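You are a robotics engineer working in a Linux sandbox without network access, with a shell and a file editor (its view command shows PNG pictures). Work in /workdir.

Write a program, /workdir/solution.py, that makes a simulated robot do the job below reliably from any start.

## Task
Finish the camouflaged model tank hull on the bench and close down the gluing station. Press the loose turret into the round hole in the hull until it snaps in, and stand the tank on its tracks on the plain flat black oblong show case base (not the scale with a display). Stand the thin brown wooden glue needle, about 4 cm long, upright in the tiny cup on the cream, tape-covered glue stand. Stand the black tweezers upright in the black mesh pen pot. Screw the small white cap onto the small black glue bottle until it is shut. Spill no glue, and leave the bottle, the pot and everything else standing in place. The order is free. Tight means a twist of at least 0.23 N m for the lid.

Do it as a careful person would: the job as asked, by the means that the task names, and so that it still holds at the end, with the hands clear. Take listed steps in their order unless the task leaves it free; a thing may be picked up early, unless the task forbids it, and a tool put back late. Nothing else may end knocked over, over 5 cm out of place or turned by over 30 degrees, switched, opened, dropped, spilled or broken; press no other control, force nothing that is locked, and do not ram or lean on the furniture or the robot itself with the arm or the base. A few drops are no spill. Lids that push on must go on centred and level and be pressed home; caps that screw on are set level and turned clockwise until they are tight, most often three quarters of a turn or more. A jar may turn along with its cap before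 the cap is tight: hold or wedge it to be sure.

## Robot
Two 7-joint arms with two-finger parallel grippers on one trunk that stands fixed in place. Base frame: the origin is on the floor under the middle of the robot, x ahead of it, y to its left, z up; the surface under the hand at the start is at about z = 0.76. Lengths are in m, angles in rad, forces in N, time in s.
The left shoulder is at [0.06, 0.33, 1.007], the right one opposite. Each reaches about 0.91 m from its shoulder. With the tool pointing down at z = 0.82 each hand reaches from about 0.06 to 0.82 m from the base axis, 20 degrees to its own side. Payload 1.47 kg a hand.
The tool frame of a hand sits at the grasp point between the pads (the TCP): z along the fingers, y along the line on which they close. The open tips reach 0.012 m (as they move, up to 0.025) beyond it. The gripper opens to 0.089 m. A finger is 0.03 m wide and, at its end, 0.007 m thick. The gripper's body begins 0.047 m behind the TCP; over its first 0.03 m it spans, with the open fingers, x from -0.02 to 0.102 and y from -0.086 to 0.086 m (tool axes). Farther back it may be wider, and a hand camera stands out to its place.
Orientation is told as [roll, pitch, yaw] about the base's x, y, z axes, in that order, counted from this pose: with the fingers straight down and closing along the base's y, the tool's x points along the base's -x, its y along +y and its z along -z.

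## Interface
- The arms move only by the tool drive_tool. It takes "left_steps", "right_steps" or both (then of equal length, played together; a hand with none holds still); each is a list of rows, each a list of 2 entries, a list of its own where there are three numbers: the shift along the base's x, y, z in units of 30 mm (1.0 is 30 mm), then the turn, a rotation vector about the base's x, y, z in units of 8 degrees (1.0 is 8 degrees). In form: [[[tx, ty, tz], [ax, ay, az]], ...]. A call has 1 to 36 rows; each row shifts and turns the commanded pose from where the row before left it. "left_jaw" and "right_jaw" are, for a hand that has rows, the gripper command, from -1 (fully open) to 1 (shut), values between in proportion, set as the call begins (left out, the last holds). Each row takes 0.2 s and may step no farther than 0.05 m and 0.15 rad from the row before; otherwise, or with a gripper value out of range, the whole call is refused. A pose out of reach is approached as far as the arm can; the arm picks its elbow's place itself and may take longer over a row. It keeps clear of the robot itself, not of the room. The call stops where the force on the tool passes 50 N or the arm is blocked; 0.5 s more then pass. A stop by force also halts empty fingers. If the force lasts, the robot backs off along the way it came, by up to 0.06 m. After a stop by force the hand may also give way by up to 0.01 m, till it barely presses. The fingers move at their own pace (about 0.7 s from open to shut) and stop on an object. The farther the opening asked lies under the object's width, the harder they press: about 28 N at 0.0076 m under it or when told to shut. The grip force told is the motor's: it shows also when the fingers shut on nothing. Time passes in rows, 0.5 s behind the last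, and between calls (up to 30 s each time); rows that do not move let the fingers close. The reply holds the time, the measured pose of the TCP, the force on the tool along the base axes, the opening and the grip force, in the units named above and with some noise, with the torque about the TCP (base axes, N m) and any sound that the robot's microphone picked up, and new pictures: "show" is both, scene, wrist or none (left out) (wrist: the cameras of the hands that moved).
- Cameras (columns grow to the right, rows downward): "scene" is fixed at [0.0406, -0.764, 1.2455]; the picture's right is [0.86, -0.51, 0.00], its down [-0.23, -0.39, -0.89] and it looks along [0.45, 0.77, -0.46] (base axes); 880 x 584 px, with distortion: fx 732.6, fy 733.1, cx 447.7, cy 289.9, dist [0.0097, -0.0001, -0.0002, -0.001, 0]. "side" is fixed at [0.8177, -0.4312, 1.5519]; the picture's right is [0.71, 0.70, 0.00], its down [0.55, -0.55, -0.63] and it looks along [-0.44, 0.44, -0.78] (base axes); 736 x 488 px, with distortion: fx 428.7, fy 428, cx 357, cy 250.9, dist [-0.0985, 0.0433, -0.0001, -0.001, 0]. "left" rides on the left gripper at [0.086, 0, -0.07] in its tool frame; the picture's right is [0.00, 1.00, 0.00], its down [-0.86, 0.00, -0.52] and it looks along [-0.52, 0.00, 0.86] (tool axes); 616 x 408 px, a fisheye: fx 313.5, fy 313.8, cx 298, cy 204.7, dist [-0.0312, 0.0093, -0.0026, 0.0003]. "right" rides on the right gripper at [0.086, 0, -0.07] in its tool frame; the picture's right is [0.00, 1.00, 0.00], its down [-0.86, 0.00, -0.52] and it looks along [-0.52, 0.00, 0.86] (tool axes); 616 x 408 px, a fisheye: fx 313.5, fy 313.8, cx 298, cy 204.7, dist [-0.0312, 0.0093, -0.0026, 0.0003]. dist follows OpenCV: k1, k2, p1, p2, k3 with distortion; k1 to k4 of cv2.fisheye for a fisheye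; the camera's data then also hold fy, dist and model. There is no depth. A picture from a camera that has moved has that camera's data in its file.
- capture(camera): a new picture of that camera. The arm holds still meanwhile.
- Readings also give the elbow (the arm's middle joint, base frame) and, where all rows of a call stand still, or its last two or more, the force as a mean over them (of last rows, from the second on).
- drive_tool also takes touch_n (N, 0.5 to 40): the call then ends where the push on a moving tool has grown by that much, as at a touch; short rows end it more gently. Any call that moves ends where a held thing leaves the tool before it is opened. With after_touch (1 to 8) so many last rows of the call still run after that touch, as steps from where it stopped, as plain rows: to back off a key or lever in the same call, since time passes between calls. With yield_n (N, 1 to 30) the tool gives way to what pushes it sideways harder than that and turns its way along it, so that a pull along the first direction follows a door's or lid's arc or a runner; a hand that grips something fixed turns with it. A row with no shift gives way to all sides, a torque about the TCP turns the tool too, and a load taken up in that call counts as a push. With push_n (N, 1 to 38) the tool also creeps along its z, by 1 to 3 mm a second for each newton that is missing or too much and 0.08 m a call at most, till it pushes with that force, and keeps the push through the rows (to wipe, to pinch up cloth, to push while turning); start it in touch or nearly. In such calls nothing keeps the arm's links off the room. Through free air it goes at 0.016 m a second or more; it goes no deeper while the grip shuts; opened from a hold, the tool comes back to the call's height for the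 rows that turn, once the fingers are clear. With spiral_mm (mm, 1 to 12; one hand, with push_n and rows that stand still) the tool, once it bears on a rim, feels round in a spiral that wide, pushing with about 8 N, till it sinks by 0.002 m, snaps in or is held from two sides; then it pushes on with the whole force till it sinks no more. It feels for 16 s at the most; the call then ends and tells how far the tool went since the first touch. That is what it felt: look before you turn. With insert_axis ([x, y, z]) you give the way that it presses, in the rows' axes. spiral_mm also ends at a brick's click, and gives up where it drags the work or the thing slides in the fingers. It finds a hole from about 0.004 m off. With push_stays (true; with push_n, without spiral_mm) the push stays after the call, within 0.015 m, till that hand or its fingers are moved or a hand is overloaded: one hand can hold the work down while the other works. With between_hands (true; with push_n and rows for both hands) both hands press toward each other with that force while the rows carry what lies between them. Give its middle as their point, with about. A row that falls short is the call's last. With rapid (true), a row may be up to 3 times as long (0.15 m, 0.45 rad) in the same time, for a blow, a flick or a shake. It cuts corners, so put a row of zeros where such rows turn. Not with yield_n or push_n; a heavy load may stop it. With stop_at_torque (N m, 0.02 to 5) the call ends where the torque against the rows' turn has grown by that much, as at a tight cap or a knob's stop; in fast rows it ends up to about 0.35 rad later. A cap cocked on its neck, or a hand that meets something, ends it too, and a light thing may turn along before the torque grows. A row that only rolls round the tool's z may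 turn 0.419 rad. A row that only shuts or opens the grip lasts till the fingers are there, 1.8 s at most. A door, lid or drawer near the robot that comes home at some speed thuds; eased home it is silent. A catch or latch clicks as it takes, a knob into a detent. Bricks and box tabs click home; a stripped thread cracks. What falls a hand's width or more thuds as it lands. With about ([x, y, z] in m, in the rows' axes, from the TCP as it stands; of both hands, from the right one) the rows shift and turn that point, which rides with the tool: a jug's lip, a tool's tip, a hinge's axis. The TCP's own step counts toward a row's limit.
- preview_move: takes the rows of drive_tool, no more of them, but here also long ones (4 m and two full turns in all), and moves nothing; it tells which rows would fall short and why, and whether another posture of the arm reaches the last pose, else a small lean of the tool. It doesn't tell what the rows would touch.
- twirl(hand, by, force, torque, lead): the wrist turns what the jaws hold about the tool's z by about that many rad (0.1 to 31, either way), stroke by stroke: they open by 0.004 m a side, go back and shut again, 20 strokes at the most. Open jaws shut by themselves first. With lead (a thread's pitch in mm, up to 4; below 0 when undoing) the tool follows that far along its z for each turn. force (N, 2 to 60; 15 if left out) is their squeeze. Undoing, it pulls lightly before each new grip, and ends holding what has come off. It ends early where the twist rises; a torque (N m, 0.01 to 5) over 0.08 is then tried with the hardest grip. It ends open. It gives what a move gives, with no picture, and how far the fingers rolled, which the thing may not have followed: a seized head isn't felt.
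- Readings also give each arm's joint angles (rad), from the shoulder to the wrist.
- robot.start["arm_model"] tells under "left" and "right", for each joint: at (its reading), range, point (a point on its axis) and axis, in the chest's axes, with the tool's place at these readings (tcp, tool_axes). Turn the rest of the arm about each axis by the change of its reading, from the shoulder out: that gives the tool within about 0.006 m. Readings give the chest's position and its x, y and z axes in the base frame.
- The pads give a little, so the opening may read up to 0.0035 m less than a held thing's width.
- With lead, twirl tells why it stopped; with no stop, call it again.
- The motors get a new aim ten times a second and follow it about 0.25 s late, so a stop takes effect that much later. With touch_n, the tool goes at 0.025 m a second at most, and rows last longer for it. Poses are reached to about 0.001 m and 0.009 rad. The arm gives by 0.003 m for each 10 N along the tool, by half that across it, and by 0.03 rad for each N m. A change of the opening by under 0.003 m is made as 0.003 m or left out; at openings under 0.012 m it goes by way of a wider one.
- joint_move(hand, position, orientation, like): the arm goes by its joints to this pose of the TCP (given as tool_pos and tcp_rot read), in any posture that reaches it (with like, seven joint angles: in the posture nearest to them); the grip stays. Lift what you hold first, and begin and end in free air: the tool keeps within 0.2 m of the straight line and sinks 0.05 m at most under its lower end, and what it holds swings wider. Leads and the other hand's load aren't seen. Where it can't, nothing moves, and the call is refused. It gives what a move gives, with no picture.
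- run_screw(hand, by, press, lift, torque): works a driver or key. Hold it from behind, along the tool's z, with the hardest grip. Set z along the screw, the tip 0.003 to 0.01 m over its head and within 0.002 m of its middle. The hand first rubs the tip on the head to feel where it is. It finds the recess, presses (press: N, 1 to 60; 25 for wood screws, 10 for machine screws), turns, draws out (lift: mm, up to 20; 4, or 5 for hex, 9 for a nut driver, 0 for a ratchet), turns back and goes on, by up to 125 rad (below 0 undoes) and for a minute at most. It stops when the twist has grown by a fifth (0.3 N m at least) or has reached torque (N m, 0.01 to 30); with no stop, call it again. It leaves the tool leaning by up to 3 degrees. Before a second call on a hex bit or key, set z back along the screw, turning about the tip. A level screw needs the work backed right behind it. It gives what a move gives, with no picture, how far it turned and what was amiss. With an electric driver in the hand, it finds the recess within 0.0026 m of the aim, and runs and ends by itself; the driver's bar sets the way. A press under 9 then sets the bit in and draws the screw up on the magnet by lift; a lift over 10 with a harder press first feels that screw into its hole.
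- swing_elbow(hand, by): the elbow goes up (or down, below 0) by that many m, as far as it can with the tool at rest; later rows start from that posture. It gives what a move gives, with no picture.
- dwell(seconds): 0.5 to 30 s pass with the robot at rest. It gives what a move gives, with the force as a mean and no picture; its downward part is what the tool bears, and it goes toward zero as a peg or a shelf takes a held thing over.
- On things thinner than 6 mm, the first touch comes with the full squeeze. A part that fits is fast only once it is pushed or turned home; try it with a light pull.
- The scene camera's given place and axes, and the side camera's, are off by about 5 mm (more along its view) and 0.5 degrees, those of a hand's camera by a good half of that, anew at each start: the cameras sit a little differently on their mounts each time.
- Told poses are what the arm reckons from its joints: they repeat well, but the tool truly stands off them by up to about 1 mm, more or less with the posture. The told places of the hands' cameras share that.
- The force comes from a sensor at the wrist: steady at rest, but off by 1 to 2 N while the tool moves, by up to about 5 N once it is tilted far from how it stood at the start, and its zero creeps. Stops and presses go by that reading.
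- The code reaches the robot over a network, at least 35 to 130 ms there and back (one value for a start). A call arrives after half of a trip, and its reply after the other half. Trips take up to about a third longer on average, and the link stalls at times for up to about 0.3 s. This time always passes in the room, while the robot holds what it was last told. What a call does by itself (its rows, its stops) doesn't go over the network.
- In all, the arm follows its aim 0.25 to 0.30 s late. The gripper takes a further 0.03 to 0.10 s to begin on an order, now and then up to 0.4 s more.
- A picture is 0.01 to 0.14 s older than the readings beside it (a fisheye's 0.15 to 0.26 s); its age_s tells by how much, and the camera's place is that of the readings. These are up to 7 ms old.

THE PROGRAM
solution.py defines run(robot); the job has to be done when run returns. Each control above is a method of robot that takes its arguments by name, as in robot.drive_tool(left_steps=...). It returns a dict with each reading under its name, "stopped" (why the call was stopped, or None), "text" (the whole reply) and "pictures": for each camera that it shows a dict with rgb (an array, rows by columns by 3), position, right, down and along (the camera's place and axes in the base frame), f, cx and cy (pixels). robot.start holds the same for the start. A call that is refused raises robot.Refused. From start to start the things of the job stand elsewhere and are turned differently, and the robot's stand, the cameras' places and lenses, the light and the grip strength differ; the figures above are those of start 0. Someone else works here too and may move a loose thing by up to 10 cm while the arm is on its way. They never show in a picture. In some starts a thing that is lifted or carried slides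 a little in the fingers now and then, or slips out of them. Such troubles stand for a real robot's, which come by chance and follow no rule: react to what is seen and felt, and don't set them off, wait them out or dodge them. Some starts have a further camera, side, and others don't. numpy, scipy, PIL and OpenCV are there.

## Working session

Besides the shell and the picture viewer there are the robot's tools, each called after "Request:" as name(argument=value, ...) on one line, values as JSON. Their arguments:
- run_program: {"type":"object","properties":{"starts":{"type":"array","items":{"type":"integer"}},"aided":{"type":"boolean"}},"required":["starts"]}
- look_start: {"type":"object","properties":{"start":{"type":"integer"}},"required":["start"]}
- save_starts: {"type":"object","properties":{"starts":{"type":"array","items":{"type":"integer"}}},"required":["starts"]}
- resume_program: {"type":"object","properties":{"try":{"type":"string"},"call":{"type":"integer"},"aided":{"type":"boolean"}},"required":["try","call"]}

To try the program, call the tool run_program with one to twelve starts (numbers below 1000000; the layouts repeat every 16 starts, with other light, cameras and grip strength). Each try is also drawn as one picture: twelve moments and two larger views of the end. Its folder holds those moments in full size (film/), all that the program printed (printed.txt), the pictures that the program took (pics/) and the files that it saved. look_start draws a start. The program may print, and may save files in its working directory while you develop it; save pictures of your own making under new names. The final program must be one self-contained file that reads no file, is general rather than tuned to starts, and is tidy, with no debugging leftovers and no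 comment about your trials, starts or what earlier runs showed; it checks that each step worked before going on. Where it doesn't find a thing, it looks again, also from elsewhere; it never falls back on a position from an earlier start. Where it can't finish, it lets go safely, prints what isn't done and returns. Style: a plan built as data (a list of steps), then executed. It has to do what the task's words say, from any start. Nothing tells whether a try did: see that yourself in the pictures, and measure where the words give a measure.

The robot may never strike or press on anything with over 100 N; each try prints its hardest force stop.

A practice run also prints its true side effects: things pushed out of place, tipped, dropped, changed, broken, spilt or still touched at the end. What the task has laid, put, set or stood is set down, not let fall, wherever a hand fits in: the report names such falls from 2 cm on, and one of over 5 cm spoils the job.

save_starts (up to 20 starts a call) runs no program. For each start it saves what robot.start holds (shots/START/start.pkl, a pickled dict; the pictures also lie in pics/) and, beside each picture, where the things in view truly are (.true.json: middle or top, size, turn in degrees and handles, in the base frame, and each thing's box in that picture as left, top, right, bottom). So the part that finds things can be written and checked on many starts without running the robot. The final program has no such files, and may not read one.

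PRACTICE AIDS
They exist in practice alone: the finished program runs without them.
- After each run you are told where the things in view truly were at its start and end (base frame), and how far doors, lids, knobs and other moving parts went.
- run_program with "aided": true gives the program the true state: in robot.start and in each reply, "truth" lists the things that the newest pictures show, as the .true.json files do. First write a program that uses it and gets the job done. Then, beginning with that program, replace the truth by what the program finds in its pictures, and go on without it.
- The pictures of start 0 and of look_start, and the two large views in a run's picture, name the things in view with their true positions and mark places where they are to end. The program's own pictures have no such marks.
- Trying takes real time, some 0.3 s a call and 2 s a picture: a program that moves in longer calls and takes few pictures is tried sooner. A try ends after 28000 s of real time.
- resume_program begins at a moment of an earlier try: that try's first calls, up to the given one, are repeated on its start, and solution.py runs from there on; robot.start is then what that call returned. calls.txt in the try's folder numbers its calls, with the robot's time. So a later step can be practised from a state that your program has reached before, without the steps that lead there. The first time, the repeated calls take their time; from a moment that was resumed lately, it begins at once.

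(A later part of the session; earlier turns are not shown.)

```bash
cd /workdir && cat src/c_hand.py src/d_things.py
```

```text
# --------------------------------------------------------------------------------------- motion

DOWNWARD = np.diag([-1.0, 1.0, -1.0])       # tool axes at roll, pitch and yaw 0
TRUNK = np.array([(0.06, y, z, 0.065) for y in (0.33, -0.33) for z in (0.78, 0.86, 0.94)]
                 + [(-0.1, 0, z, 0.04) for z in np.arange(0.8, 1.6, 0.06)])
NO_LOAD = np.zeros((0, 4))
HEADROOM = 0.012                            # least clearance of the fingers and their load in flight
FLIGHT_LEVELS = [0.82, 0.835, 0.85, 0.88, 0.92, 0.97, 1.03, 1.1]


@dataclass
class Way:
    """One way of doing something: the poses that a hand goes through, and what speaks against it."""
    hand: "Hand"
    poses: list
    gap: float
    cost: float = 0.0
    grip: "Grip" = None                     # by which it takes something
    groping: float = math.inf               # what it costs if there is something in the way of the fingers


@dataclass
class Route:
    """How a hand gets to a way and on through it: the key poses, and the trail of its postures."""
    cost: float
    way: Way
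    keys: list
    by_joints: bool                         # whether it first has to go by its joints to the trail's start
    trail: np.ndarray = None


def rows_through(place, axes, poses):
    """The shifts and turns that lead from the place and axes through the poses."""
    turns = tool_axes(poses) @ np.swapaxes([axes, *tool_axes(poses[:-1])], 1, 2)
    return np.c_[np.diff([place, *poses[:, :3]], axis=0), Rotation.from_matrix(turns).as_rotvec()]


def in_short_rows(rows):
    """The same motion, with rows that are too long for the robot cut into equal parts."""
    parts = np.maximum(np.ceil(np.maximum(norm(rows[:, :3]) / 0.049, norm(rows[:, 3:]) / 0.148)), 1).astype(int)
    return list(np.repeat(rows / parts[:, None], parts, 0))


def penalty(clearance, least, ample):
    """0 with ample clearance, rising to 3 at the least that is allowed, endless below that."""
    return np.where(clearance < least, np.inf, 3 * np.clip((ample - clearance) / (ample - least), 0, 1) ** 2)


def crowding(arms, other):
    """Penalty for how close an arm, in any array of postures, comes to the other; both are given as balls."""
    cost = penalty(np.minimum(ball_gap(arms[..., LINKS, :], other), ball_gap(arms, other[LINKS])), 0.04, 0.08)
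    close = norm(arms[..., 0, :3] - other[0, :3]) < 0.35
    near = arms[close]
    bodies = np.minimum(ball_gap(near[:, BODY], other[:LINKS.start]), ball_gap(near[:, FINGERS], other[BODY]))
    cost[close] += penalty(bodies, 0.004, 0.03) + penalty(ball_gap(near[:, FINGERS], other[FINGERS]), 0.0, 0.005)
    return cost


def flight_cost(room, place, axes, gap, load):
    """Penalty for how close a hand and its load come to things at these places in the air."""
    fingers, body = hand_balls(gap)
    ends = room.clearance(carried(np.vstack([fingers, load]), place, axes), CLUTTER)
    return (penalty(room.clearance(carried(body, place, axes), CLUTTER), 0.005, 0.03)
            + np.where(ends < HEADROOM, np.inf, 0))


class Hand:
    """One arm with its gripper: readings, straight moves, and routes that keep clear of everything."""

    def __init__(self, robot, side, readings):
        self.robot, self.side, self.readings = robot, side, readings
        self.chain = Chain(robot.start["arm_model"][side], robot.start["chest position"])
        self.other = None
        self.hold = None                        # what the hand has picked up
        self.aim = None                         # the commanded place and axes, while they are known
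        self.rest = np.array([0.3, math.copysign(0.44, self.chain.shoulder[1]), 1.12])

    def read(self, name):
        return np.array(self.readings[f"{self.side}_{name}"])

    place = property(lambda self: self.read("tool_pos"))
    axes = property(lambda self: Rotation.from_euler("xyz", self.read("tcp_rot")).as_matrix() @ DOWNWARD)
    joints = property(lambda self: self.read("joint angles"))
    gap = property(lambda self: float(self.read("finger_gap")))
    load = property(lambda self: self.hold.balls if self.hold else NO_LOAD)
    airy = property(lambda self: AIRY + len(self.load) * 0.008)

    @property
    def pose(self):
        axes = self.axes
        return np.r_[self.place, math.atan2(axes[0, 1], -axes[1, 1]), math.atan2(axes[2, 0], -axes[2, 2])]

    def call(self, control, **arguments):
        try:
            reply = getattr(self.robot, control)(**arguments)
        except self.robot.Refused as refusal:
            raise Setback(f"{control} was refused: {refusal}") from None
        self.readings.update(reply)
        return reply

    def picture(self):
        self.call("dwell", seconds=0.5)         # a picture is older than the readings beside it
        return self.robot.capture(camera=self.side)["pictures"][self.side]

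    def steps(self, rows):
        """The robot's form of the rows; here a row is a shift in m and a rotation vector in rad."""
        return {f"{self.side}_steps": [[(row[:3] / 0.03).tolist(), (row[3:] / (8 * DEG)).tolist()]
                                       for row in np.asarray(rows, float)]}

    def drive(self, rows, gap=None, **options):
        options.update(self.steps(rows))
        if gap is not None:
            options[f"{self.side}_jaw"] = float(np.clip(1 - 2 * gap / WIDE_OPEN, -1, 1))
        aim, self.aim = self.aim, None
        reply = self.call("drive_tool", **options)
        self.check_hold()
        if gap is not None and not reply["stopped"]:
            self.aim = aim
        return reply

    def check_hold(self):
        if self.hold and self.gap < self.hold.grip.width / 2:
            raise Slip(f"the {self.hold.name} slipped out of the fingers")

    def set_gap(self, gap):
        self.drive(np.zeros((1, 6)), gap)

    def line(self, *poses, step=None, **options):
        """Straight through the poses, turning the short way round; tells why it stopped, if it did."""
        step = step or (0.03 if self.hold else 0.04)
        keys = np.array([self.pose, *poses])
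        keys[:, 3] = np.unwrap(keys[:, 3])
        (place, axes), rows = self.aim or (self.place, self.axes), []
        for a, b in zip(keys, keys[1:]):
            count = max(math.ceil(norm(b[:3] - a[:3]) / step), math.ceil(norm(b[3:] - a[3:]) / 0.13), 1)
            if rows and rows[-1][:3] @ (b - a)[:3] < 0.9 * norm(rows[-1][:3]) * norm((b - a)[:3]):
                rows.append(np.zeros(6))        # the arm would cut the corner otherwise
            rows += in_short_rows(rows_through(place, axes, between([a, b], count)[1:]))
            place, axes = b[:3], tool_axes(b)
        for first in range(0, len(rows), 36):
            reply = self.drive(rows[first:first + 36], **options)
            if reply["stopped"]:
                return reply["stopped"]
            if any("out of reach" in key for key in reply):
                raise Setback(f"the {self.side} arm was at the end of its reach")
        self.aim = place, axes
        return None

    def go(self, *poses, **options):
        """Like line, but the hand has to get there."""
        for _ in range(3):
            stopped = self.line(*poses, **options)
            if stopped and "left the tool" not in stopped:
                raise Setback(f"the {self.side} hand was {stopped}")
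            if not stopped:
                if norm(self.place - poses[-1][:3]) < 0.002 and abs(self.axes - tool_axes(poses[-1])).max() < 0.03:
                    return
                self.aim, poses = None, poses[-1:]
        raise Setback(f"the {self.side} hand did not reach its place")

    def touch(self, pose, force=3.0, step=0.002):
        """Slowly toward the pose; tells whether something was met on the way."""
        return bool(self.line(pose, step=step, touch_n=force))

    def press(self, rows, force):
        """Push down with the force through the rows, then ease off."""
        self.drive(rows, push_n=force)
        self.drive([[0, 0, 0.0003 * max(self.lift() - 3, 0), 0, 0, 0]])

    def lift(self):
        """The steady upward force on the hand."""
        self.drive(np.zeros((4, 6)))
        return self.read("mean force")[2]

    def balls(self, q=None, gap=None):
        """Balls round the whole arm, as it stands unless told otherwise."""
        q = self.joints if q is None else q
        hand = carried(np.vstack(hand_balls(self.gap if gap is None else gap)), *self.chain.forward(q)[:2])
        return np.concatenate([hand, self.chain.link_balls(q)], -2)

    def arm_cost(self, room, trails, gap):
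        """Penalty for trails of postures: strain, and closeness to the room and to the robot.

        A trail that begins in the present posture may take a few steps to get out of a tight spot.
        """
        balls = self.balls(trails, gap)
        body, links = balls[..., BODY, :], balls[..., LINKS, :]
        own = np.minimum(ball_gap(np.concatenate([balls[..., :LINKS.start:3, :], links[..., 2:, :]], -2), TRUNK),
                         ball_gap(body, links[..., :4, :]))
        cost = (penalty(room.clearance(links[..., 1:, :], CLUTTER), 0.01, 0.04) + penalty(own, 0.0, 0.03)
                + penalty(self.chain.leeway(trails).min(-1), 0.12, 0.3) / 3 + self.chain.strain(trails))
        cost += crowding(balls, self.other.balls())
        leaving = np.logical_and.accumulate(np.isinf(cost), -1) & (norm(trails - self.joints) < 0.6)
        return 0.5 * (np.where(leaving, 3, cost).max(-1) + cost[..., -1])

    def rated(self, room, routes, postures):
        """The routes that the arm can follow from the postures, with that cost added."""
        if not routes:
            return []
        trails, miss = self.chain.follow(np.array(postures), between([route.keys for route in routes], 12))
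        steps = norm(np.diff(trails, axis=1))
        costs = self.arm_cost(room, trails, max(route.way.gap for route in routes)) + 0.04 * steps.sum(1)
        costs[(miss > 0.004) | (steps.max(1) > 0.9)] = np.inf
        return [replace(route, cost=route.cost + cost, trail=trail)
                for route, cost, trail in zip(routes, costs, trails) if np.isfinite(cost)]

    def direct_routes(self, room, ways, here, q, gap, load):
        """Routes up, across and down from the pose here, which leave the posture to the robot."""
        routes, haste = [], 2 if len(load) else 1
        for way in ways:
            first = way.poses[0]
            short = wrap(first[3] - here[3])
            for swing in (short, short - math.copysign(math.tau, short))[:1 + (abs(short) > 0.6)]:
                poses = np.add(way.poses, [0, 0, 0, here[3] + swing - first[3], 0])
                heights = np.unique(np.maximum(FLIGHT_LEVELS, min(here[2], first[2])))
                legs = np.array([[here, raised(here, z), raised(poses[0], z), poses[0]] for z in heights])
                paths = between(legs[:, 1:], 14)
                cost = flight_cost(room, paths[..., :3], tool_axes(paths), gap, load).max(-1)
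                cost += haste * (2 * norm(np.diff(legs[..., :3], axis=1)).sum(1) + 0.15 * abs(swing))
                if np.isfinite(cost.min()):
                    routes.append(Route(way.cost + cost.min(), way, [*legs[cost.argmin()], *poses[1:]], False))
        return self.rated(room, routes, [q] * len(routes))

    def joint_routes(self, room, ways):
        """Routes by the joints to a fresh posture high above each way's first pose."""
        routes, postures = [], []
        for way in ways:
            above = raised(way.poses[0], self.airy)
            for q in self.chain.good_postures(above, 4):
                effort = 2 * norm(above[:3] - self.place) + 0.1 * norm(q - self.joints) + (6 if self.hold else 0.8)
                routes.append(Route(way.cost + effort, way, [above, *way.poses], True))
                postures.append(q)
        return self.rated(room, routes, postures)

    def swing_keys(self, room, start, goal):
        """Postures through which the joints can go from start to goal, or None."""
        halfway = (start + goal) / 2
        rests = self.chain.good_postures(np.r_[self.rest, 0, 0], 3)
        for via in ([], [halfway - [0, 0.3 * np.sign(halfway[1]), 0, 0, 0, 0, 0]], *([q] for q in rests)):
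            keys = np.array([start, *via, goal])
            trail = between(keys, 30)
            flight = flight_cost(room, *self.chain.forward(trail)[:2], self.gap, self.load).max()
            if np.isfinite(flight + self.arm_cost(room, trail, self.gap)):
                return keys
        return None

    def move_joints(self, goal, depth=0):
        """Go by the joints to the posture, in halves where the robot finds no way."""
        place, axes = self.chain.forward(goal)[:2]
        with warnings.catch_warnings():
            warnings.simplefilter("ignore")     # any of the angles will do where they aren't unique
            angles = Rotation.from_matrix(axes @ DOWNWARD).as_euler("xyz")
        try:
            reply = self.call("joint_move", hand=self.side, position=place.tolist(),
                              orientation=angles.tolist(), like=goal.tolist())
        except Setback:
            if depth == 2:
                raise
            self.move_joints((self.joints + goal) / 2, depth + 1)
            return self.move_joints(goal, depth + 1)
        self.aim = None
        self.check_hold()
        if reply["stopped"]:
            raise Setback(f"the {self.side} arm was {reply['stopped']}")

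    def rise(self, room):
        """Up to where the posture may change, and toward the shoulder if the arm is too short otherwise."""
        top, inward = raised(self.pose, self.airy), compass(bearing(self.chain.shoulder - self.place))
        for pull in (0, 0.06, 0.12, 0.18):
            way = Way(self, [moved(top, inward * pull)], self.gap)
            for route in self.direct_routes(room, [way], self.pose, self.joints, self.gap, self.load):
                return self.go(*route.keys[1:])
        return self.go(top)

    def travel(self, room, route):
        """Go along the route to the first pose of its way, unless it turns out to be barred; tells which."""
        if not route.by_joints:
            rows = rows_through(self.place, self.axes, between(route.keys, 7)[1:])
            if any("fall short" in key for key in self.call("preview_move", **self.steps(rows))):
                return False
            up, across, down = route.keys[1:4]
            self.go(up, (up + across) / 2, across, down)
            return True
        self.rise(room)
        keys = self.swing_keys(room, self.joints, route.trail[0])
        if keys is None:
            return False
        for a, b in zip(keys, keys[1:]):
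            for q in between([a, b], math.ceil(abs(b - a)[:6].max() / 0.7 + 0.01))[1:]:
                self.move_joints(q)
        self.go(route.way.poses[0])
        return True


def cleared(room, ways, gap, load):
    """The ways with their first pose raised as far as it takes to fly there."""
    kept = []
    for way in ways:
        firsts = np.add(way.poses[0], np.outer(np.arange(0, 0.2, 0.005), [0, 0, 1, 0, 0]))
        cost = flight_cost(room, firsts[:, :3], tool_axes(firsts), gap, load) + 0.06 * np.arange(len(firsts))
        if np.isfinite(cost.min()):
            kept.append(replace(way, poses=[firsts[cost.argmin()], *way.poses[1:]], cost=way.cost + 0.06 * cost.argmin()))
    return kept


def feasible(room, ways):
    """The ways on which the hand itself stays clear of things, with their closeness added to the cost."""
    kept = []
    for way in ways:
        path = between([way.poses[0], *way.poses], 5)
        fingers, body = (carried(balls, path[:, :3], tool_axes(path)) for balls in hand_balls(way.gap))
        cost = (penalty(room.clearance(body, BENCH), 0.003, 0.02)
                + np.minimum(penalty(room.clearance(fingers), 0.0, 0.008), way.groping)).max()
        if np.isfinite(cost):
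            kept.append(replace(way, cost=way.cost + float(cost)))
    return kept


def plan_routes(room, work_room, ways, then=None):
    """Routes to the ways, the best first.

    work_room is the room without what the ways are meant to touch.  then tells, for a route, the
    cost of what has to follow it.
    """
    routes = []
    for hand in dict.fromkeys(way.hand for way in ways):
        own = feasible(work_room, cleared(room, [way for way in ways if way.hand is hand], hand.gap, hand.load))
        routes += hand.direct_routes(room, own, hand.pose, hand.joints, hand.gap, hand.load)
        routes += hand.joint_routes(room, own)
    routes.sort(key=lambda route: route.cost)
    if then:
        whole, least = [], math.inf
        for route in routes[:150]:
            if whole and route.cost + least - 0.5 > whole[0].cost:
                break
            more = then(route)
            if np.isfinite(more):
                least = min(least, more, 3.0)
                whole = sorted(whole + [replace(route, cost=route.cost + more)], key=lambda route: route.cost)
        routes = whole
    if not routes:
        raise OutOfReach("no arm can get there")
    return routes

# ------------------------------------------------------------------------------------ the things

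@dataclass
class Thing:
    """Where a thing is: the foot of its axis, the direction in which it points, and which of its looks it has."""
    place: np.ndarray
    angle: float = 0.0
    form: str = None

    spot = property(lambda self: complex(*self.place[:2]))

    def point(self, along, up=0.0):
        return self.place + along * compass(self.angle) + up * UP

    def spread(self, points):
        """Points given in the thing's own axes, in the base frame."""
        n = points.shape[-1]
        return points @ turn(2, self.angle)[:n, :n].T + self.place[:n]

    def close_to(self, other):
        return self.form == other.form and norm(self.place - other.place) < 0.008 and abs(wrap(self.angle - other.angle)) < 0.15

    def like(self, other, pose):
        """The pose that stands to this thing as the given one does to the other."""
        swing = wrap(self.angle - other.angle)
        return np.r_[self.place + turn(2, swing) @ (pose[:3] - other.place), pose[3] + swing, pose[4]]


BOTTLE_TOP, CUP_DEPTH, POT_TOP, POT_FLOOR, DECK, CASE_TOP = 0.073, 0.019, 0.098, 0.004, 0.022, 0.012
STAND = (disc(0.042), 0.006)                # about the cup that it bears

# Outlines and heights of the room that each thing takes up.
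BLOCKS = {
    "cap": [(disc(0.009), 0.016)],
    "bottle": [(disc(0.014), BOTTLE_TOP)],
    "capped bottle": [(disc(0.014), 0.079)],
    "turret": [(oblong(0.046, 0.034, -0.026), 0.018), (oblong(0.08, 0.004, 0), 0.018)],
    "hull": [(oblong(0.104, 0.05, -0.0555), DECK)],
    "tank": [(oblong(0.111, 0.05), DECK), (oblong(0.052, 0.034), 0.034), (oblong(0.08, 0.004, 0), 0.034)],
    "case": [(oblong(0.16, 0.075), CASE_TOP)],
    "tank on its base": [(oblong(0.16, 0.075), CASE_TOP + 0.034)],
    "tweezers": [],
    "pot": [(disc(0.041), POT_TOP)],
    "filled pot": [(disc(0.052), 0.147)],
    "needle": [],
    "cup": [STAND, (disc(0.007), CUP_DEPTH)],
    "filled cup": [STAND, (disc(0.018), 0.037)],
    "curing box": [(oblong(0.19, 0.19, -0.15) + [0, 0.065], 0.111), (oblong(0.04, 0.09, 0.04) + [0, 0.065], 0.055)],
}

# Balls (x, y, z, radius; in the thing's own axes) round the things that are carried.
BALLS = {
    "cap": np.array([(0, 0, 0.009, 0.01)]),
    "turret": np.array([(x, 0, 0.011, 0.011) for x in (-0.014, 0, 0.012)] + [(x, 0, 0.012, 0.005) for x in (0.04, 0.06, 0.075)]),
    "tank": np.array([(x, y, 0.011, 0.012) for x in (-0.045, -0.015, 0.015, 0.042) for y in (-0.015, 0.015)]),
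    "tweezers": np.array([(x, 0, 0.0045, 0.005) for x in np.linspace(-0.066, 0.066, 9)]),
    "needle": np.array([(x, 0, 0.002, 0.002) for x in (-0.004, 0.011, 0.027)]),
}
```

```bash
cd /workdir && cat src/d2_eyes.py src/e_bench.py
```

```text
# ---------------------------------------------------------------------------------------- sight

EYE = np.array([0.0861, 0.0, -0.0695])      # place and axes of a hand's camera in tool axes
EYE_AXES = np.array([[0, 1, 0], [-0.857, 0, -0.516], [-0.516, 0, 0.857]]).T
FAINT = 0.15                                # a score that isn't worth a second look
TINTS = np.float32([[0.5, 0.5, -1], [1, -1, 0]]).T      # from red, green and blue to yellowness and redness
LIGHT, YELLOW, RED, STREAK = range(4)       # the channels of a view, all on a logarithmic scale


def mirrored(points):
    return np.vstack([points, np.multiply(points, [1, -1, 1])])


def fisheye(lens, rays):
    """The pixels at which rays, given in the camera's axes, show."""
    aside = np.maximum(norm(rays[..., :2]), 1e-9)
    angle = np.arctan2(aside, rays[..., 2])
    radius = angle * np.polyval([*lens["dist"][::-1], 1], angle ** 2)
    return rays[..., :2] * (radius / aside)[..., None] * [lens["f"], lens["fy"]] + [lens["cx"], lens["cy"]]


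def log_colours(picture):
    return np.log(cv2.GaussianBlur(picture["rgb"].astype(np.float32), None, 0.6) + 12)


def values_at(image, pixels):
    return ndimage.map_coordinates(image, [pixels[..., 1], pixels[..., 0]], order=1, mode="nearest")


def corrected(place, axes, error):
    return place + axes @ error[:3], axes @ Rotation.from_rotvec(error[3:]).as_matrix()


class Mount:
    """How a hand's camera truly sits, judged by where the open fingers show in pictures of different places."""

    EDGES = mirrored(np.vstack([np.linspace((0.015, 0.0464, 0.012), (0.015, 0.05, 0.012), 4),
                                np.linspace((0.011, 0.0443, 0.0124), (-0.012, 0.0443, 0.0124), 8),
                                np.linspace((-0.015, 0.0443, 0.008), (-0.015, 0.0443, -0.021), 8),
                                np.linspace((0.015, 0.0516, 0.01), (0.015, 0.0516, 0.001), 5)]))
    PADS = mirrored(np.linspace((0, 0.0444, 0.005), (0, 0.0444, -0.02), 10))
    FINGER = np.array([(x, y, z) for x in (-0.016, 0.016) for y, z in ((0.0435, 0.0135), (0.053, 0.0135), (0.0435, -0.04), (0.06, -0.04))])
    KNUCKLES = np.array([(0.012, y, z) for y, z in ((0.05, -0.02), (0.09, -0.02), (0.11, -0.06), (0.05, -0.06))])
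    BODY_ROW = 360                          # the gripper's body fills the picture from this row on

    def __init__(self, pictures):
        self.lens = pictures[0]
        brightest = np.max([picture["rgb"].max(2) for picture in pictures], 0).astype(np.float32)
        halfway = (np.percentile(values_at(brightest, self.pixels(self.PADS, np.zeros(6))), 25) + np.median(brightest)) / 2
        dark = cv2.resize(brightest, None, fx=3, fy=3, interpolation=cv2.INTER_CUBIC) < halfway
        outside = (ndimage.distance_transform_edt(~dark) - ndimage.distance_transform_edt(dark)) / 3

        def misfit(error):
            return values_at(outside, 3 * self.pixels(self.EDGES, error) + 1)

        shifts = np.mgrid[-6:7, -6:7, -4:5, :1, :1, :1].reshape(6, -1).T * [0.0015, 0.0015, 0.003, 0, 0, 0]
        rough = min(shifts, key=lambda error: np.minimum(abs(misfit(error)), 4).sum())
        self.error = least_squares(lambda error: np.r_[misfit(error) / 0.5, error / 0.004], rough,
                                   x_scale=0.001, loss="soft_l1").x
        self.neutral = np.median([log_colours(picture)[:self.BODY_ROW] @ TINTS for picture in pictures], (0, 1, 2))
        self.hidden = np.zeros(brightest.shape, np.uint8)
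        self.hidden[self.BODY_ROW:] = 1
        for part in (self.FINGER, self.KNUCKLES):
            for corners in np.split(self.pixels(mirrored(part), self.error), 2):
                cv2.fillConvexPoly(self.hidden, cv2.convexHull(np.round(corners).astype(np.int32)), 1)

    def pixels(self, points, error):
        place, axes = corrected(EYE, EYE_AXES, error)
        return fisheye(self.lens, (points - place) @ axes)


class View:
    """A picture redrawn as a plain camera in the same place would see it, looking straight down.

    Places on the bench are complex numbers here: x + iy.
    """

    FOCUS, HALF = 320, 330                  # in pixels

    def __init__(self, picture, mount):
        told = Rotation.from_matrix(np.transpose([picture["right"], picture["down"], picture["along"]])).as_matrix()
        place, axes = corrected(np.array(picture["position"]), told, mount.error)
        self.spot, self.height = complex(*place[:2]), place[2]
        y, x = np.mgrid[-self.HALF:self.HALF + 1, -self.HALF:self.HALF + 1] / self.FOCUS
        pixels = fisheye(picture, np.stack([x, y, -np.ones_like(x)], -1) @ axes).astype(np.float32)
        colours = log_colours(picture)
        tints = np.maximum(colours @ TINTS - mount.neutral, -0.08)      # blue and green count as plain grey
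        green = colours[..., 1].copy()
        channels = colours.max(2), *cv2.split(tints), abs(green - cv2.GaussianBlur(green, None, 1.5))
        self.channels = [cv2.remap(np.where(mount.hidden, np.nan, channel), pixels, None, cv2.INTER_LINEAR, borderValue=np.nan)
                         for channel in channels]

    def sample(self, channel, points, spots, angles, foot):
        """The channel at a thing's points (columns) for each of its poses (rows); nan where they don't show."""
        scale = (self.FOCUS / (self.height - foot - points[:, 2])).astype(np.float32)
        offsets = np.exp(1j * angles[:, None]).astype(np.complex64) * (points[:, 0] + 1j * points[:, 1]).astype(np.complex64)
        pixels = ((spots - self.spot)[:, None].astype(np.complex64) + offsets) * scale + self.HALF * (1 + 1j)
        pixels = pixels.view(np.float32).reshape(len(spots), -1, 2)
        return np.vstack([cv2.remap(self.channels[channel], pixels[first:first + 30000], None, cv2.INTER_LINEAR, borderValue=np.nan)
                          for first in range(0, len(spots), 30000)])


@dataclass
class Cue:
    """Points of a thing that differ in a channel from their partners round it: fully so by `full`, not at all by `none`.

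    Of several sets of partners the most telling counts, since the thing itself may hide some.  Without
    partners, the points' own level counts.  If either way will do, so does the opposite difference.
    """
    channel: int
    points: np.ndarray
    partners: list
    full: float
    none: float = 0.0
    either_way: bool = False

    def strength(self, view, *poses):
        own = view.sample(self.channel, self.points, *poses)
        steps = np.array([own - view.sample(self.channel, partners, *poses) for partners in self.partners] or [own])
        if self.either_way:
            steps = np.copysign(steps, self.full)
        share = np.clip(np.fmax.reduce((steps - self.none) / (self.full - self.none)), -1, 1)
        shown = np.isfinite(share)
        count = shown.sum(1)
        return np.where(count >= 0.55 * shown.shape[1], np.nansum(share, 1) / np.maximum(count, 1), np.nan)


@dataclass
class Sighting:
    score: float
    spot: complex
    angle: float


@dataclass
class Look:
    """What a thing looks like from above.  Its first cue is the same however the thing is turned."""
    cues: list
    sure: float                             # the least score that counts from close by; from afar, half of it does
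    turns: int = 1                          # how many directions have to be tried
    step: float = 0.002                     # and how closely spaced the places
    foot: float = BENCH
    reversible: bool = False

    def scores(self, view, spots, angles, least=-1.0):
        """From 0 to 1 for each pose, nan where too little of the thing would show; exact only from least on."""
        scores = np.ones(len(spots))
        for cue in self.cues[::-1]:
            live = scores > least
            if live.any():
                scores[live] *= np.maximum(cue.strength(view, spots[live], angles[live], self.foot), 0)
        return scores

    def settled(self, view, spot, angle):
        """The middle of the poses that fit best close to the given one; None if they don't show."""
        turning = (self.turns > 1) * 4
        x, y, turned = np.mgrid[-7:8, -7:8, -turning:turning + 1].reshape(3, -1)
        for fineness in (0.3, 0.2):
            spots = spot + (x + 1j * y) * self.step * fineness
            angles = angle + turned * math.tau / self.turns * fineness
            scores = self.scores(view, spots, angles)
            if np.isnan(scores).mean() > 0.5:
                return None
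            best = np.nanmax(scores)
            weights = np.exp((np.nan_to_num(scores) - best) / 0.03)
            spot, angle = np.average(spots, weights=weights), np.average(angles, weights=weights)
        return Sighting(float(best), spot, float(angle))

    def sightings(self, view, middle, radius, count):
        """The places within the radius of the middle where the view looks most like the thing."""
        x, y = np.mgrid[-radius:radius:self.step, -radius:radius:self.step].reshape(2, -1)
        spots = middle + (x + 1j * y)[np.hypot(x, y) < radius]
        spots = spots[(spots.real > 0.14) & (abs(spots.imag) < 0.55)]
        rough = np.nan_to_num(self.cues[0].strength(view, spots, np.zeros(1), self.foot))
        spots = spots[np.argsort(-rough)[:np.clip((rough > 0.4).sum(), 1, 2000)]]
        spots, angles = np.repeat(spots, self.turns), np.tile(circle(self.turns), len(spots))
        scores, found = np.nan_to_num(self.scores(view, spots, angles, FAINT)), []
        while len(found) < count and scores.max() > FAINT:
            best = scores.argmax()
            found.append(self.settled(view, spots[best], angles[best]))
            scores[(abs(spots - spots[best]) < 4 * self.step) & (np.cos(angles - angles[best]) > 0)] = 0
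        return sorted(filter(None, found), key=lambda sighting: -sighting.score)

    def thing(self, sighting, form, expected_angle=0.0):
        """The thing as sighted; where several directions look alike, the one nearest to the expected."""
        alike = 2 if self.reversible else 1
        angle = expected_angle + (self.turns > 1) * wrap(alike * (sighting.angle - expected_angle)) / alike
        return Thing(np.array([sighting.spot.real, sighting.spot.imag, self.foot]), angle, form)


# The points of the looks are written in mm.

def dots(*points):
    return np.array(points) / 1000


def ring(radius, z, count=16):
    return (radius * compass(circle(count)) + z * UP) / 1000


def frame(back, front, half, z):
    """Points along the four sides of an oblong."""
    sides = np.linspace((back, half, z), (front, half, z), 10)[1:-1]
    return mirrored(np.vstack([sides, [(x, share * half, z) for x in (back, front) for share in (0.2, 0.6)]])) / 1000


def strip(xs, ys, z):
    """Points on both sides of the x axis."""
    return mirrored(np.transpose(np.broadcast_arrays(xs, ys, z))) / 1000


def camouflage(z):
    """The cues of the turret's top at this height: its light patches and its green one on the brown ground."""
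    patches = np.c_[[-22.5, -18, -13.5, -8.5, -2, 4.5, 14.5, 8, 12.5, -6.5],
                    [4, -11.5, 10, 13, 11.5, 13, 1.5, -3, -7.5, -5], [z] * 10] / 1000
    ground = np.c_[[-16, -17, -11, -8, -2, 4, 9, 1, 3, -13], [2, -5, 3, 7, 5, 7.5, 6, -2, -9, -4], [z] * 10] / 1000
    return [Cue(YELLOW, ground, [], 0.18, 0.05),
            *(Cue(LIGHT, patches[half::2], [ground[half::2]], 0.22) for half in (0, 1)),
            Cue(YELLOW, patches, [ground], -0.05, 0.03),
            Cue(RED, ring(1, z, 10) + dots((-2.5, -3.5, 0)), [ground], -0.08)]


BLADES = np.array([[-68, -60, -52, -42, -30, -18, -6, 6, 18, 30, 42, 51], [0, 0, 0, 0.4, 1.2, 2, 2.7, 3.2, 3.5, 3.5, 3.3, 3]])
TURRET_SIDES = np.array([[-25, -25, -20, -13, -1, 5, 10, 14], [3, 9, 14.7, 16, 16, 15.5, 12, 7.5]])
TURRET_NORMALS = np.array([[-1, -1, -0.25, 0, 0, 0.1, 0.72, 0.72], [0, 0, 0.97, 1, 1, 1, 0.7, 0.7]])
FLANKS = np.array([[-64, -52, -40, -28, -16, -4, 8, 20, 32, 44], [4, 4.1, 4.1, 4.1, 4.1, 4.1, 4.1, 3.8, 3, 2.1]])
SHOULDERS = [ring(radius, 44) for radius in (11.6, 12.4, 13.2)]
HANDLE = dots(*((x, 0, 2) for x in (-4.5, -2, 0, 2, 4.5)))
SLOTS = np.array([(x, y, 105) for x in (-122, -107, -92) for y in np.arange(8, 90, 19)]) / 1000
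TRACKS = np.arange(-36, 37, 12)
RIM_CUE = Cue(LIGHT, np.tile(ring(38, 97, 12), (2, 1)), [np.vstack([ring(33, 97, 12), ring(43, 97, 12)])], -0.4)
CASE_CUE = Cue(LIGHT, frame(-77, 77, 34.5, 12), [frame(-83, 83, 40.5, z) for z in (12, 0)], -0.5)
CAP_CUES = [Cue(YELLOW, ring(6, 16), [ring(13, 16), ring(13, 0)], 0.04, -0.03),
            Cue(LIGHT, ring(13, 0), [ring(7.3, 16)], -0.6, -0.9),
            Cue(LIGHT, ring(18, 0), [ring(11, 16), ring(11, 0)], 0.05, -0.1)]
TURRET_RIM = strip(*(TURRET_SIDES - 1.8 * TURRET_NORMALS), 14)
ROUND_TURRET = [strip(*(TURRET_SIDES + 2 * TURRET_NORMALS), z) for z in (14, 5)]
GUN, BESIDE_GUN = (strip(np.arange(28, 73, 11), aside, 12) for aside in (0, 4.5))
TWEEZERS_CUES = [Cue(LIGHT, ring(1.5, 4), [ring(10, 4)], -0.15, 0.15),
                 Cue(LIGHT, strip([-66.5, -66.5], 0, 4), [strip([-73, -78], 0, 4)], -0.3, 0.8, either_way=True)]
LOOKS = {
    "cap": Look([Cue(LIGHT, ring(7, 16), [ring(10.5, 16), ring(11, 0)], 0.16), *CAP_CUES,
                 Cue(STREAK, ring(3, 16), [ring(8.6, 16)], -0.01, 0.01)], 0.7),
    "upturned cap": Look([Cue(LIGHT, ring(7.4, 16), [ring(4.5, 16)], 0.4), *CAP_CUES,
                          Cue(LIGHT, ring(7.4, 16), [ring(10.5, 16), ring(11, 0)], 0.08, -0.05)], 0.7, step=0.0015),
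    "lying cap": Look([Cue(LIGHT, ring(5, 16), [ring(11, 0)], 0.12), *CAP_CUES,
                       Cue(YELLOW, strip([-7, 7], 7.5, 12), [strip([-9.5, 9.5], 10, 9)], 0.06, 0.02, either_way=True),
                       Cue(LIGHT, strip([-7, -7, 7, 7], [1, 5, 1, 5], 16), [strip([-9.2, -9.2, 9.2, 9.2], [1, 5, 1, 5], 9)], 0.15),
                       Cue(LIGHT, strip([-5, 0, 5], 7.5, 13), [strip([-5, 0, 5], 0, 17)], -0.08, 0.08),
                       Cue(LIGHT, strip([9.3, 9.3], [1, 3], 9), [strip([-9.3, -9.3], [1, 3], 9)], -0.15, 0.8)],
                      0.65, turns=36, step=0.0015),
    "bottle": Look([Cue(LIGHT, ring(11.8, 46), [ring(15.5, 44)], -0.5),
                    Cue(LIGHT, ring(3, 73), [ring(16, 44)], -1.0),
                    Cue(LIGHT, ring(9, 57), [ring(11.8, 47)], 0.3, -0.2)], 0.55),
    "capped bottle": Look([Cue(LIGHT, ring(3, 78), SHOULDERS, 0.6), Cue(LIGHT, ring(7.5, 78), SHOULDERS, 0.6),
                           Cue(LIGHT, ring(17, 44), SHOULDERS, 0.4)], 0.6, step=0.001),
    "turret": Look([Cue(YELLOW, ring(9, 14), [ring(31, 14)], 0.12), Cue(YELLOW, TURRET_RIM, ROUND_TURRET, 0.2),
                    Cue(YELLOW, GUN, [BESIDE_GUN], 0.1, -0.02)], 0.6, turns=120, foot=BENCH + 0.004),
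    "upturned turret": Look([Cue(LIGHT, ring(7.5, 18), [ring(12, 13)], -0.2, -0.05), Cue(YELLOW, ring(12.5, 13), [], 0.1),
                             Cue(LIGHT, ring(7, 18), [ring(3, 18)], 0.05, 0.15, either_way=True),
                             Cue(LIGHT, ring(7, 18), [ring(13, 13)], -0.7, -1.1),
                             Cue(LIGHT, TURRET_RIM, ROUND_TURRET, -0.2, either_way=True),
< truncated lines 264-274 >
... 22, 12), [], 0.04, 0.08)], 0.4, turns=72, step=0.003, reversible=True),
    "tank on its base": Look([Cue(YELLOW, ring(15, 37), [], 0.15), CASE_CUE,
                              Cue(LIGHT, frame(-42, 42, 18, 34), [frame(-72, 72, 34.5, 12)], 0.4)],
                             0.6, turns=72, step=0.003, reversible=True),
    "flat tweezers": Look([*TWEEZERS_CUES, Cue(LIGHT, strip([51, 51], 0, 4), [strip([59, 63], 0, 4)], -0.3, 0.6),
                           *(Cue(LIGHT, strip(xs, ys - 1.3, 4), [strip(xs, 0, 4)], 0.1, 0.35, either_way=True)
                             for xs, ys in (FLANKS[:, :4], FLANKS[:, 6:9])),
                           Cue(LIGHT, strip(FLANKS[0, 7:], 0, 4), [strip(FLANKS[0, 7:], 4.5, 4)], -0.6, -0.1),
                           *(Cue(LIGHT, inner, [outer], -0.45) for inner, outer in
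                             zip(*(np.split(strip(FLANKS[0], FLANKS[1] + aside, 4), 2) for aside in (-1.3, 2))))],
                          0.65, turns=180),
    "tweezers": Look([*TWEEZERS_CUES, Cue(LIGHT, strip(*BLADES[:, 7:], 4), [strip(BLADES[0, 7:], 0, 4)], -0.1, 0.7),
                      Cue(LIGHT, strip([51, 51], 3, 4), [strip([58, 63], 3, 4)], -0.3, 0.6),
                      Cue(LIGHT, strip([-64, -58, -52, -46], 0, 4), [strip([-64, -58, -52, -46], 3, 4)], -0.35, either_way=True),
                      *(Cue(LIGHT, blade, [blade + [0, aside, 0]], -0.45)
                        for blade, aside in zip(np.split(strip(*BLADES, 4), 2), (0.005, -0.005)))], 0.38, turns=180),
    "pot": Look([RIM_CUE, Cue(LIGHT, ring(28, 4), [ring(46, 0)], -0.4)], 0.7),
    "filled pot": Look([RIM_CUE, Cue(LIGHT, strip([43, 45, 47], 0, 97), [strip([43, 45, 47], 5, 97)], -0.3)], 0.85, turns=180),
    "needle": Look([Cue(YELLOW, ring(0.5, 2), [ring(9, 0)], 0.18),
                    Cue(STREAK, strip([-22, -16, -12, 34, 40, 46], 1, 1), [], 0.04, 0.08),
                    Cue(STREAK, strip(np.arange(10, 27, 4), 2.5, 1), [], 0.03, 0.08),
                    Cue(STREAK, strip(np.arange(10, 27, 2), 0, 1), [strip(np.arange(10, 27, 2), 3, 1)], 0.02, -0.04),
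                    Cue(RED, HANDLE, [HANDLE + [0, aside, 0] for aside in (-0.004, 0.004)], 0.06),
                    Cue(RED, HANDLE, [ring(9, 0, 5)], 0.16, 0.27),
                    *(Cue(YELLOW, dots((3 * end, 0, 2)), [dots((9.5 * end, 0, 2))], 0.17) for end in (1, -1)),
                    *(Cue(YELLOW, HANDLE, [HANDLE + [0, aside, 0]], 0.17) for aside in (-0.0035, 0.0035))],
                   0.5, turns=72, step=0.0015),
    "cup": Look([Cue(YELLOW, ring(4.8, 19), [ring(8.5, 19), ring(9, 0)], -0.12),
                 Cue(YELLOW, ring(11, 0), [], 0.12, 0.0),
                 Cue(RED, ring(9, 0), [], 0.02, 0.07),
                 Cue(LIGHT, ring(3, 15), [ring(10, 0)], 0, -0.3)], 0.75, foot=BENCH + 0.019),
    "filled cup": Look([Cue(RED, ring(0.5, 28), [ring(5.5, 28)], 0.06), Cue(YELLOW, ring(0.5, 28), [ring(5.5, 28)], 0.12)],
                       0.85, step=0.001, foot=BENCH + 0.019),
    "curing box": Look([Cue(RED, ring(4, 108), [ring(24, 105)], 0.4, 0.2),
                        Cue(LIGHT, SLOTS, [SLOTS + [0, 0.0095, 0]], -0.4, -0.15)], 0.8, turns=180, step=0.003),
}

# The forms in which a thing may lie once it has been handled; a look that others can pass for comes after them.
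FORMS = {"cap": ["upturned cap", "lying cap", "cap"],
         "turret": ["upturned turret", "turret", "turret on the hull"],
         "tweezers": ["flat tweezers", "tweezers"]}


def ranked(look, views):
    """Sightings of a thing, the best first, each judged by all views that show its place."""
    candidates, judged = [], []
    for view in views:
        candidates += look.sightings(view, view.spot, 0.3, 3)
    for candidate in sorted(candidates, key=lambda sighting: -sighting.score):
        if all(abs(candidate.spot - other.spot) > 0.006 or math.cos(candidate.angle - other.angle) < 0 for other in judged):
            seen = [(look.settled(view, candidate.spot, candidate.angle), abs(candidate.spot - view.spot))
                    for view in views if abs(candidate.spot - view.spot) < 0.32]
            scores, weights = zip((candidate.score, 1), *((sighting.score, (0.1 + aside) ** -2) for sighting, aside in seen if sighting))
            judged.append(replace(candidate, score=np.average(scores, weights=weights)))
    return sorted(judged, key=lambda sighting: -sighting.score)


def found(forms, views, room, vain_spots):
    """The likeliest place of a thing in views from afar, or None.

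    It can't lie inside what stands in the room, and spots that were looked at in vain count for less.
    """
    def worth(candidate):
        form, sighting = candidate
        free = room.clearance(np.array([[sighting.spot.real, sighting.spot.imag, BENCH + 0.05, 0]])) > 0
        return free * sighting.score / LOOKS[form].sure * 0.7 ** sum(abs(sighting.spot - spot) < 0.015 for spot in vain_spots)

    best = max(((form, sighting) for form in forms for sighting in ranked(LOOKS[form], views)), key=worth, default=None)
    return LOOKS[best[0]].thing(best[1], best[0]) if best and worth(best) > 0.5 else None


def located(forms, view, expected):
    """The thing near its expected place, in the first of the forms that a view from close by shows; or None."""
    for form in forms:
        look = LOOKS[form]
        for best in look.sightings(view, expected.spot, 0.03, 3)[:1]:
            if best.score > look.sure:
                return look.thing(best, form, expected.angle)
    return None


def bareness(views):
    """A function that tells how far round points on the bench the views show its plain, light top without a speck."""
    cell, corner = 0.002, np.array([0.1, -0.6])
    spots = (np.mgrid[:350, :600].transpose(1, 2, 0) * cell + corner) @ [1, 1j]

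    def maps(channel, points):
        values = np.array([view.sample(channel, points, spots.ravel(), np.zeros(1), BENCH).max(1) for view in views])
        return np.where([abs(spots - view.spot) < 0.25 for view in views], values.reshape(-1, *spots.shape), np.nan)

    lights, streaks = maps(LIGHT, dots((0, 0, 0))), maps(STREAK, ring(1, 0, 5))
    edges = np.hypot(*np.gradient(ndimage.gaussian_filter(lights, (0, 0.8, 0.8)), axis=(1, 2)))
    plain = 2 * ((edges < 0.04) & (lights > np.nanmedian(lights) - 0.3)).sum(0) > np.isfinite(edges).sum(0)
    plain &= np.nansum(streaks - 0.02 - np.nanmedian(streaks), 0) < 0
    distances = cell * ndimage.distance_transform_edt(np.pad(plain, 1))[1:-1, 1:-1]
    return lambda points: values_at(distances.T, (points[..., :2] - corner) / cell)

# ------------------------------------------------------------------------------------- the bench

LOOK_TILT = 31 * DEG                        # the hand's camera then looks straight down
SURVEY = [(0.31, 0.31), (0.49, 0.46), (0.6, 0.31), (0.58, 0.1), (0.31, 0.1)]      # for the left hand; the right mirrors it
UNKNOWN = 0.93                              # what hasn't been looked at counts as filled up to here
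BEYOND = [(oblong(1.2, 0.4) + [0.5, y], UNKNOWN) for y in (-0.72, 0.72)] + [(oblong(0.3, 1.8) + [1.0, 0], UNKNOWN)]


def overhead(point, heading, height=0.17):
    """The pose in which the hand's camera looks straight down at the point."""
    return pose_for(point + UP * height, heading, LOOK_TILT, EYE)


class Bench:
    """The two hands, and what they have seen on the bench."""

    def __init__(self, robot):
        readings = dict(robot.start)
        self.hands = [Hand(robot, side, readings) for side in ("left", "right")]
        self.hands[0].other, self.hands[1].other = self.hands[::-1]
        self.mounts = {}
        self.views = []                         # of the last survey
        self.things = {}
        self.forms = {name: [name] for name in BLOCKS}      # in which each thing is looked for
        self.vain_spots = {name: [] for name in BLOCKS}     # where a close look didn't show it
        self.untaken = {}                       # things as they lay when a hand failed to take them
        self.tried = []                         # the last poses of the ways taken in this attempt
        self.mishaps = []                       # those of attempts that went wrong

    def room(self, *without):
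        if not self.views:
            return Room([(oblong(1.0, 1.8, 0.15), UNKNOWN)])
        return Room(BEYOND + [(thing.spread(outline), thing.place[2] + height)
                              for name, thing in self.things.items() if name not in without
                              for outline, height in BLOCKS[name]])

    def plan(self, ways, *touching, then=None):
        """Routes to the ways, the best first; ways on which something went wrong count as worse."""
        def troubles(pose):
            return sum(norm(pose[:3] - other[:3]) < 0.02 and abs(tool_axes(pose) - tool_axes(other)).max() < 0.07
                       for other in self.mishaps)

        ways = [replace(way, cost=way.cost + 2 * troubles(way.poses[-1])) for way in ways]
        return plan_routes(self.room(), self.room(*touching), ways, then)

    def reach(self, ways, *touching, then=None):
        """Bring a hand to the first pose of the best of the ways, and return that way."""
        for route in self.plan(ways, *touching, then=then)[:20]:
            self.tried.append(route.way.poses[-1])
            if route.way.hand.travel(self.room(), route):
                return route.way
            self.tried.pop()
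        raise OutOfReach("the arm has no free way")

    def park(self, hand):
        """Take the hand aside, with its elbow outward, and open it."""
        def elbow_inward(route):
            return 25 * max(0.39 - abs(hand.chain.forward(route.trail[-1])[2][1]), 0)

        if norm(hand.place - hand.rest) > 0.1:
            self.reach([Way(hand, [pose_for(hand.rest, heading, LOOK_TILT)], hand.gap) for heading in circle(8)],
                       then=elbow_inward)
        if hand.gap < WIDE_OPEN - 0.003:
            hand.set_gap(WIDE_OPEN)

    def hover(self, hands, point, height, like=None):
        """Bring one of the hands to where its camera looks straight down on the point, and return that hand.

        If a way is given as like, its hand and its heading are preferred.
        """
        def unlike(hand, heading):
            return 20 * (hand is not like.hand) + 4 * abs(wrap(heading - like.poses[0][3])) if like else 0

        return self.reach([Way(hand, [overhead(point, heading, height)], WIDE_OPEN, unlike(hand, heading))
                           for hand in hands for heading in circle(8)]).hand

    def close_look(self, hand, name):
        return located(self.forms[name], View(hand.picture(), self.mounts[hand]), self.things[name])

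    def survey(self, shift):
        """Take views that cover the whole bench."""
        views = []
        for hand in self.hands:
            self.park(hand.other)
            pictures = [self.hover([hand], np.array([x + shift, np.sign(hand.rest[1]) * y + shift, BENCH]), 0.32).picture()
                        for x, y in SURVEY]
            if hand not in self.mounts:
                self.mounts[hand] = Mount(pictures)
            views += [View(picture, self.mounts[hand]) for picture in pictures]
        self.park(self.hands[-1])
        self.views = views

    def spot(self, name):
        thing = found(self.forms[name], self.views, self.room(name), self.vain_spots[name])
        if thing:
            self.things[name] = thing
        return thing

    def search(self, *names):
        """Look over the whole bench for the things, and again from other places for those that don't show."""
        for shift in (0.0, 0.045, -0.045):
            self.survey(shift)
            names = [name for name in names if not self.spot(name)]
            if not names:
                return
        raise Missing(*names)

    def where(self, name):
        if name not in self.things:
            self.search(name)
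        return self.things[name]

    def inspect(self, name, like=None):
        """Take a close look at the thing, wherever it has got to, and return the hand that did."""
        for _ in range(5):
            thing = self.where(name)
            with suppress(OutOfReach):
                hand = self.hover(self.hands, thing.place, 0.17, like)
                seen = self.close_look(hand, name)
                if seen:
                    self.things[name] = seen
                    return hand
                self.mishaps.append(self.tried[-1])
            self.vain_spots[name].append(thing.spot)
            self.search(name)
        raise Missing(name)

    def approach(self, name, ways_to, then=None):
        """Bring a hand to the first pose of a way to the thing, and fit the way to what it sees from there."""
        for _ in range(4):
            thing = self.where(name)
            way = self.reach(ways_to(thing), name, then=then)
            seen = self.close_look(way.hand, name)
            if seen and seen.close_to(thing):
                self.things[name] = seen
                return replace(way, poses=[seen.like(thing, pose) for pose in way.poses])
            self.mishaps.append(self.tried[-1])
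            self.park(way.hand)
            self.park(self.inspect(name))
        raise Setback(f"the {name} does not show where the hand would take it")

    def confirm(self, former, name, expected):
        """Check by sight, from other sides if need be, that the former thing has become the named one."""
        del self.things[former]
        self.things[name] = replace(expected, form=name)
        for _ in range(3):
            hand = self.hover(self.hands, expected.place, 0.15 + max(height for _, height in BLOCKS[name]))
            seen = self.close_look(hand, name)
            if seen and norm(seen.place - expected.place) < 0.02:
                return
            self.mishaps.append(self.tried[-1])
            self.park(hand)
        self.things[former] = replace(self.things.pop(name), form=former)
        raise Setback(f"no {name} is to be seen")

    def stand_clear(self):
        """Put down what is held where it was taken, let go, and take both hands away."""
        for hand in sorted(self.hands, key=lambda hand: -hand.place[2]):
            if hand.hold and hand.gap > hand.hold.grip.width / 2:
                try:
                    self.put_back(hand)
                except Setback as setback:
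                    print(f"could not put the {hand.hold.name} back: {setback}")
            hand.hold = None
            if hand.place[2] < AIRY and hand.gap < WIDE_OPEN - 0.003:
                hand.set_gap(min(hand.gap + 0.01, WIDE_OPEN))
                hand.go(moved(hand.pose, UP * 0.07))
            self.park(hand)

    def put_back(self, hand):
        pose = hand.hold.pose
        self.reach([Way(hand, [moved(pose, UP * 0.07), moved(pose, UP * 0.008)], hand.gap)])
        hand.touch(moved(pose, -UP * 0.004), 2.5)
        self.things[hand.hold.name] = hand.hold.thing
```

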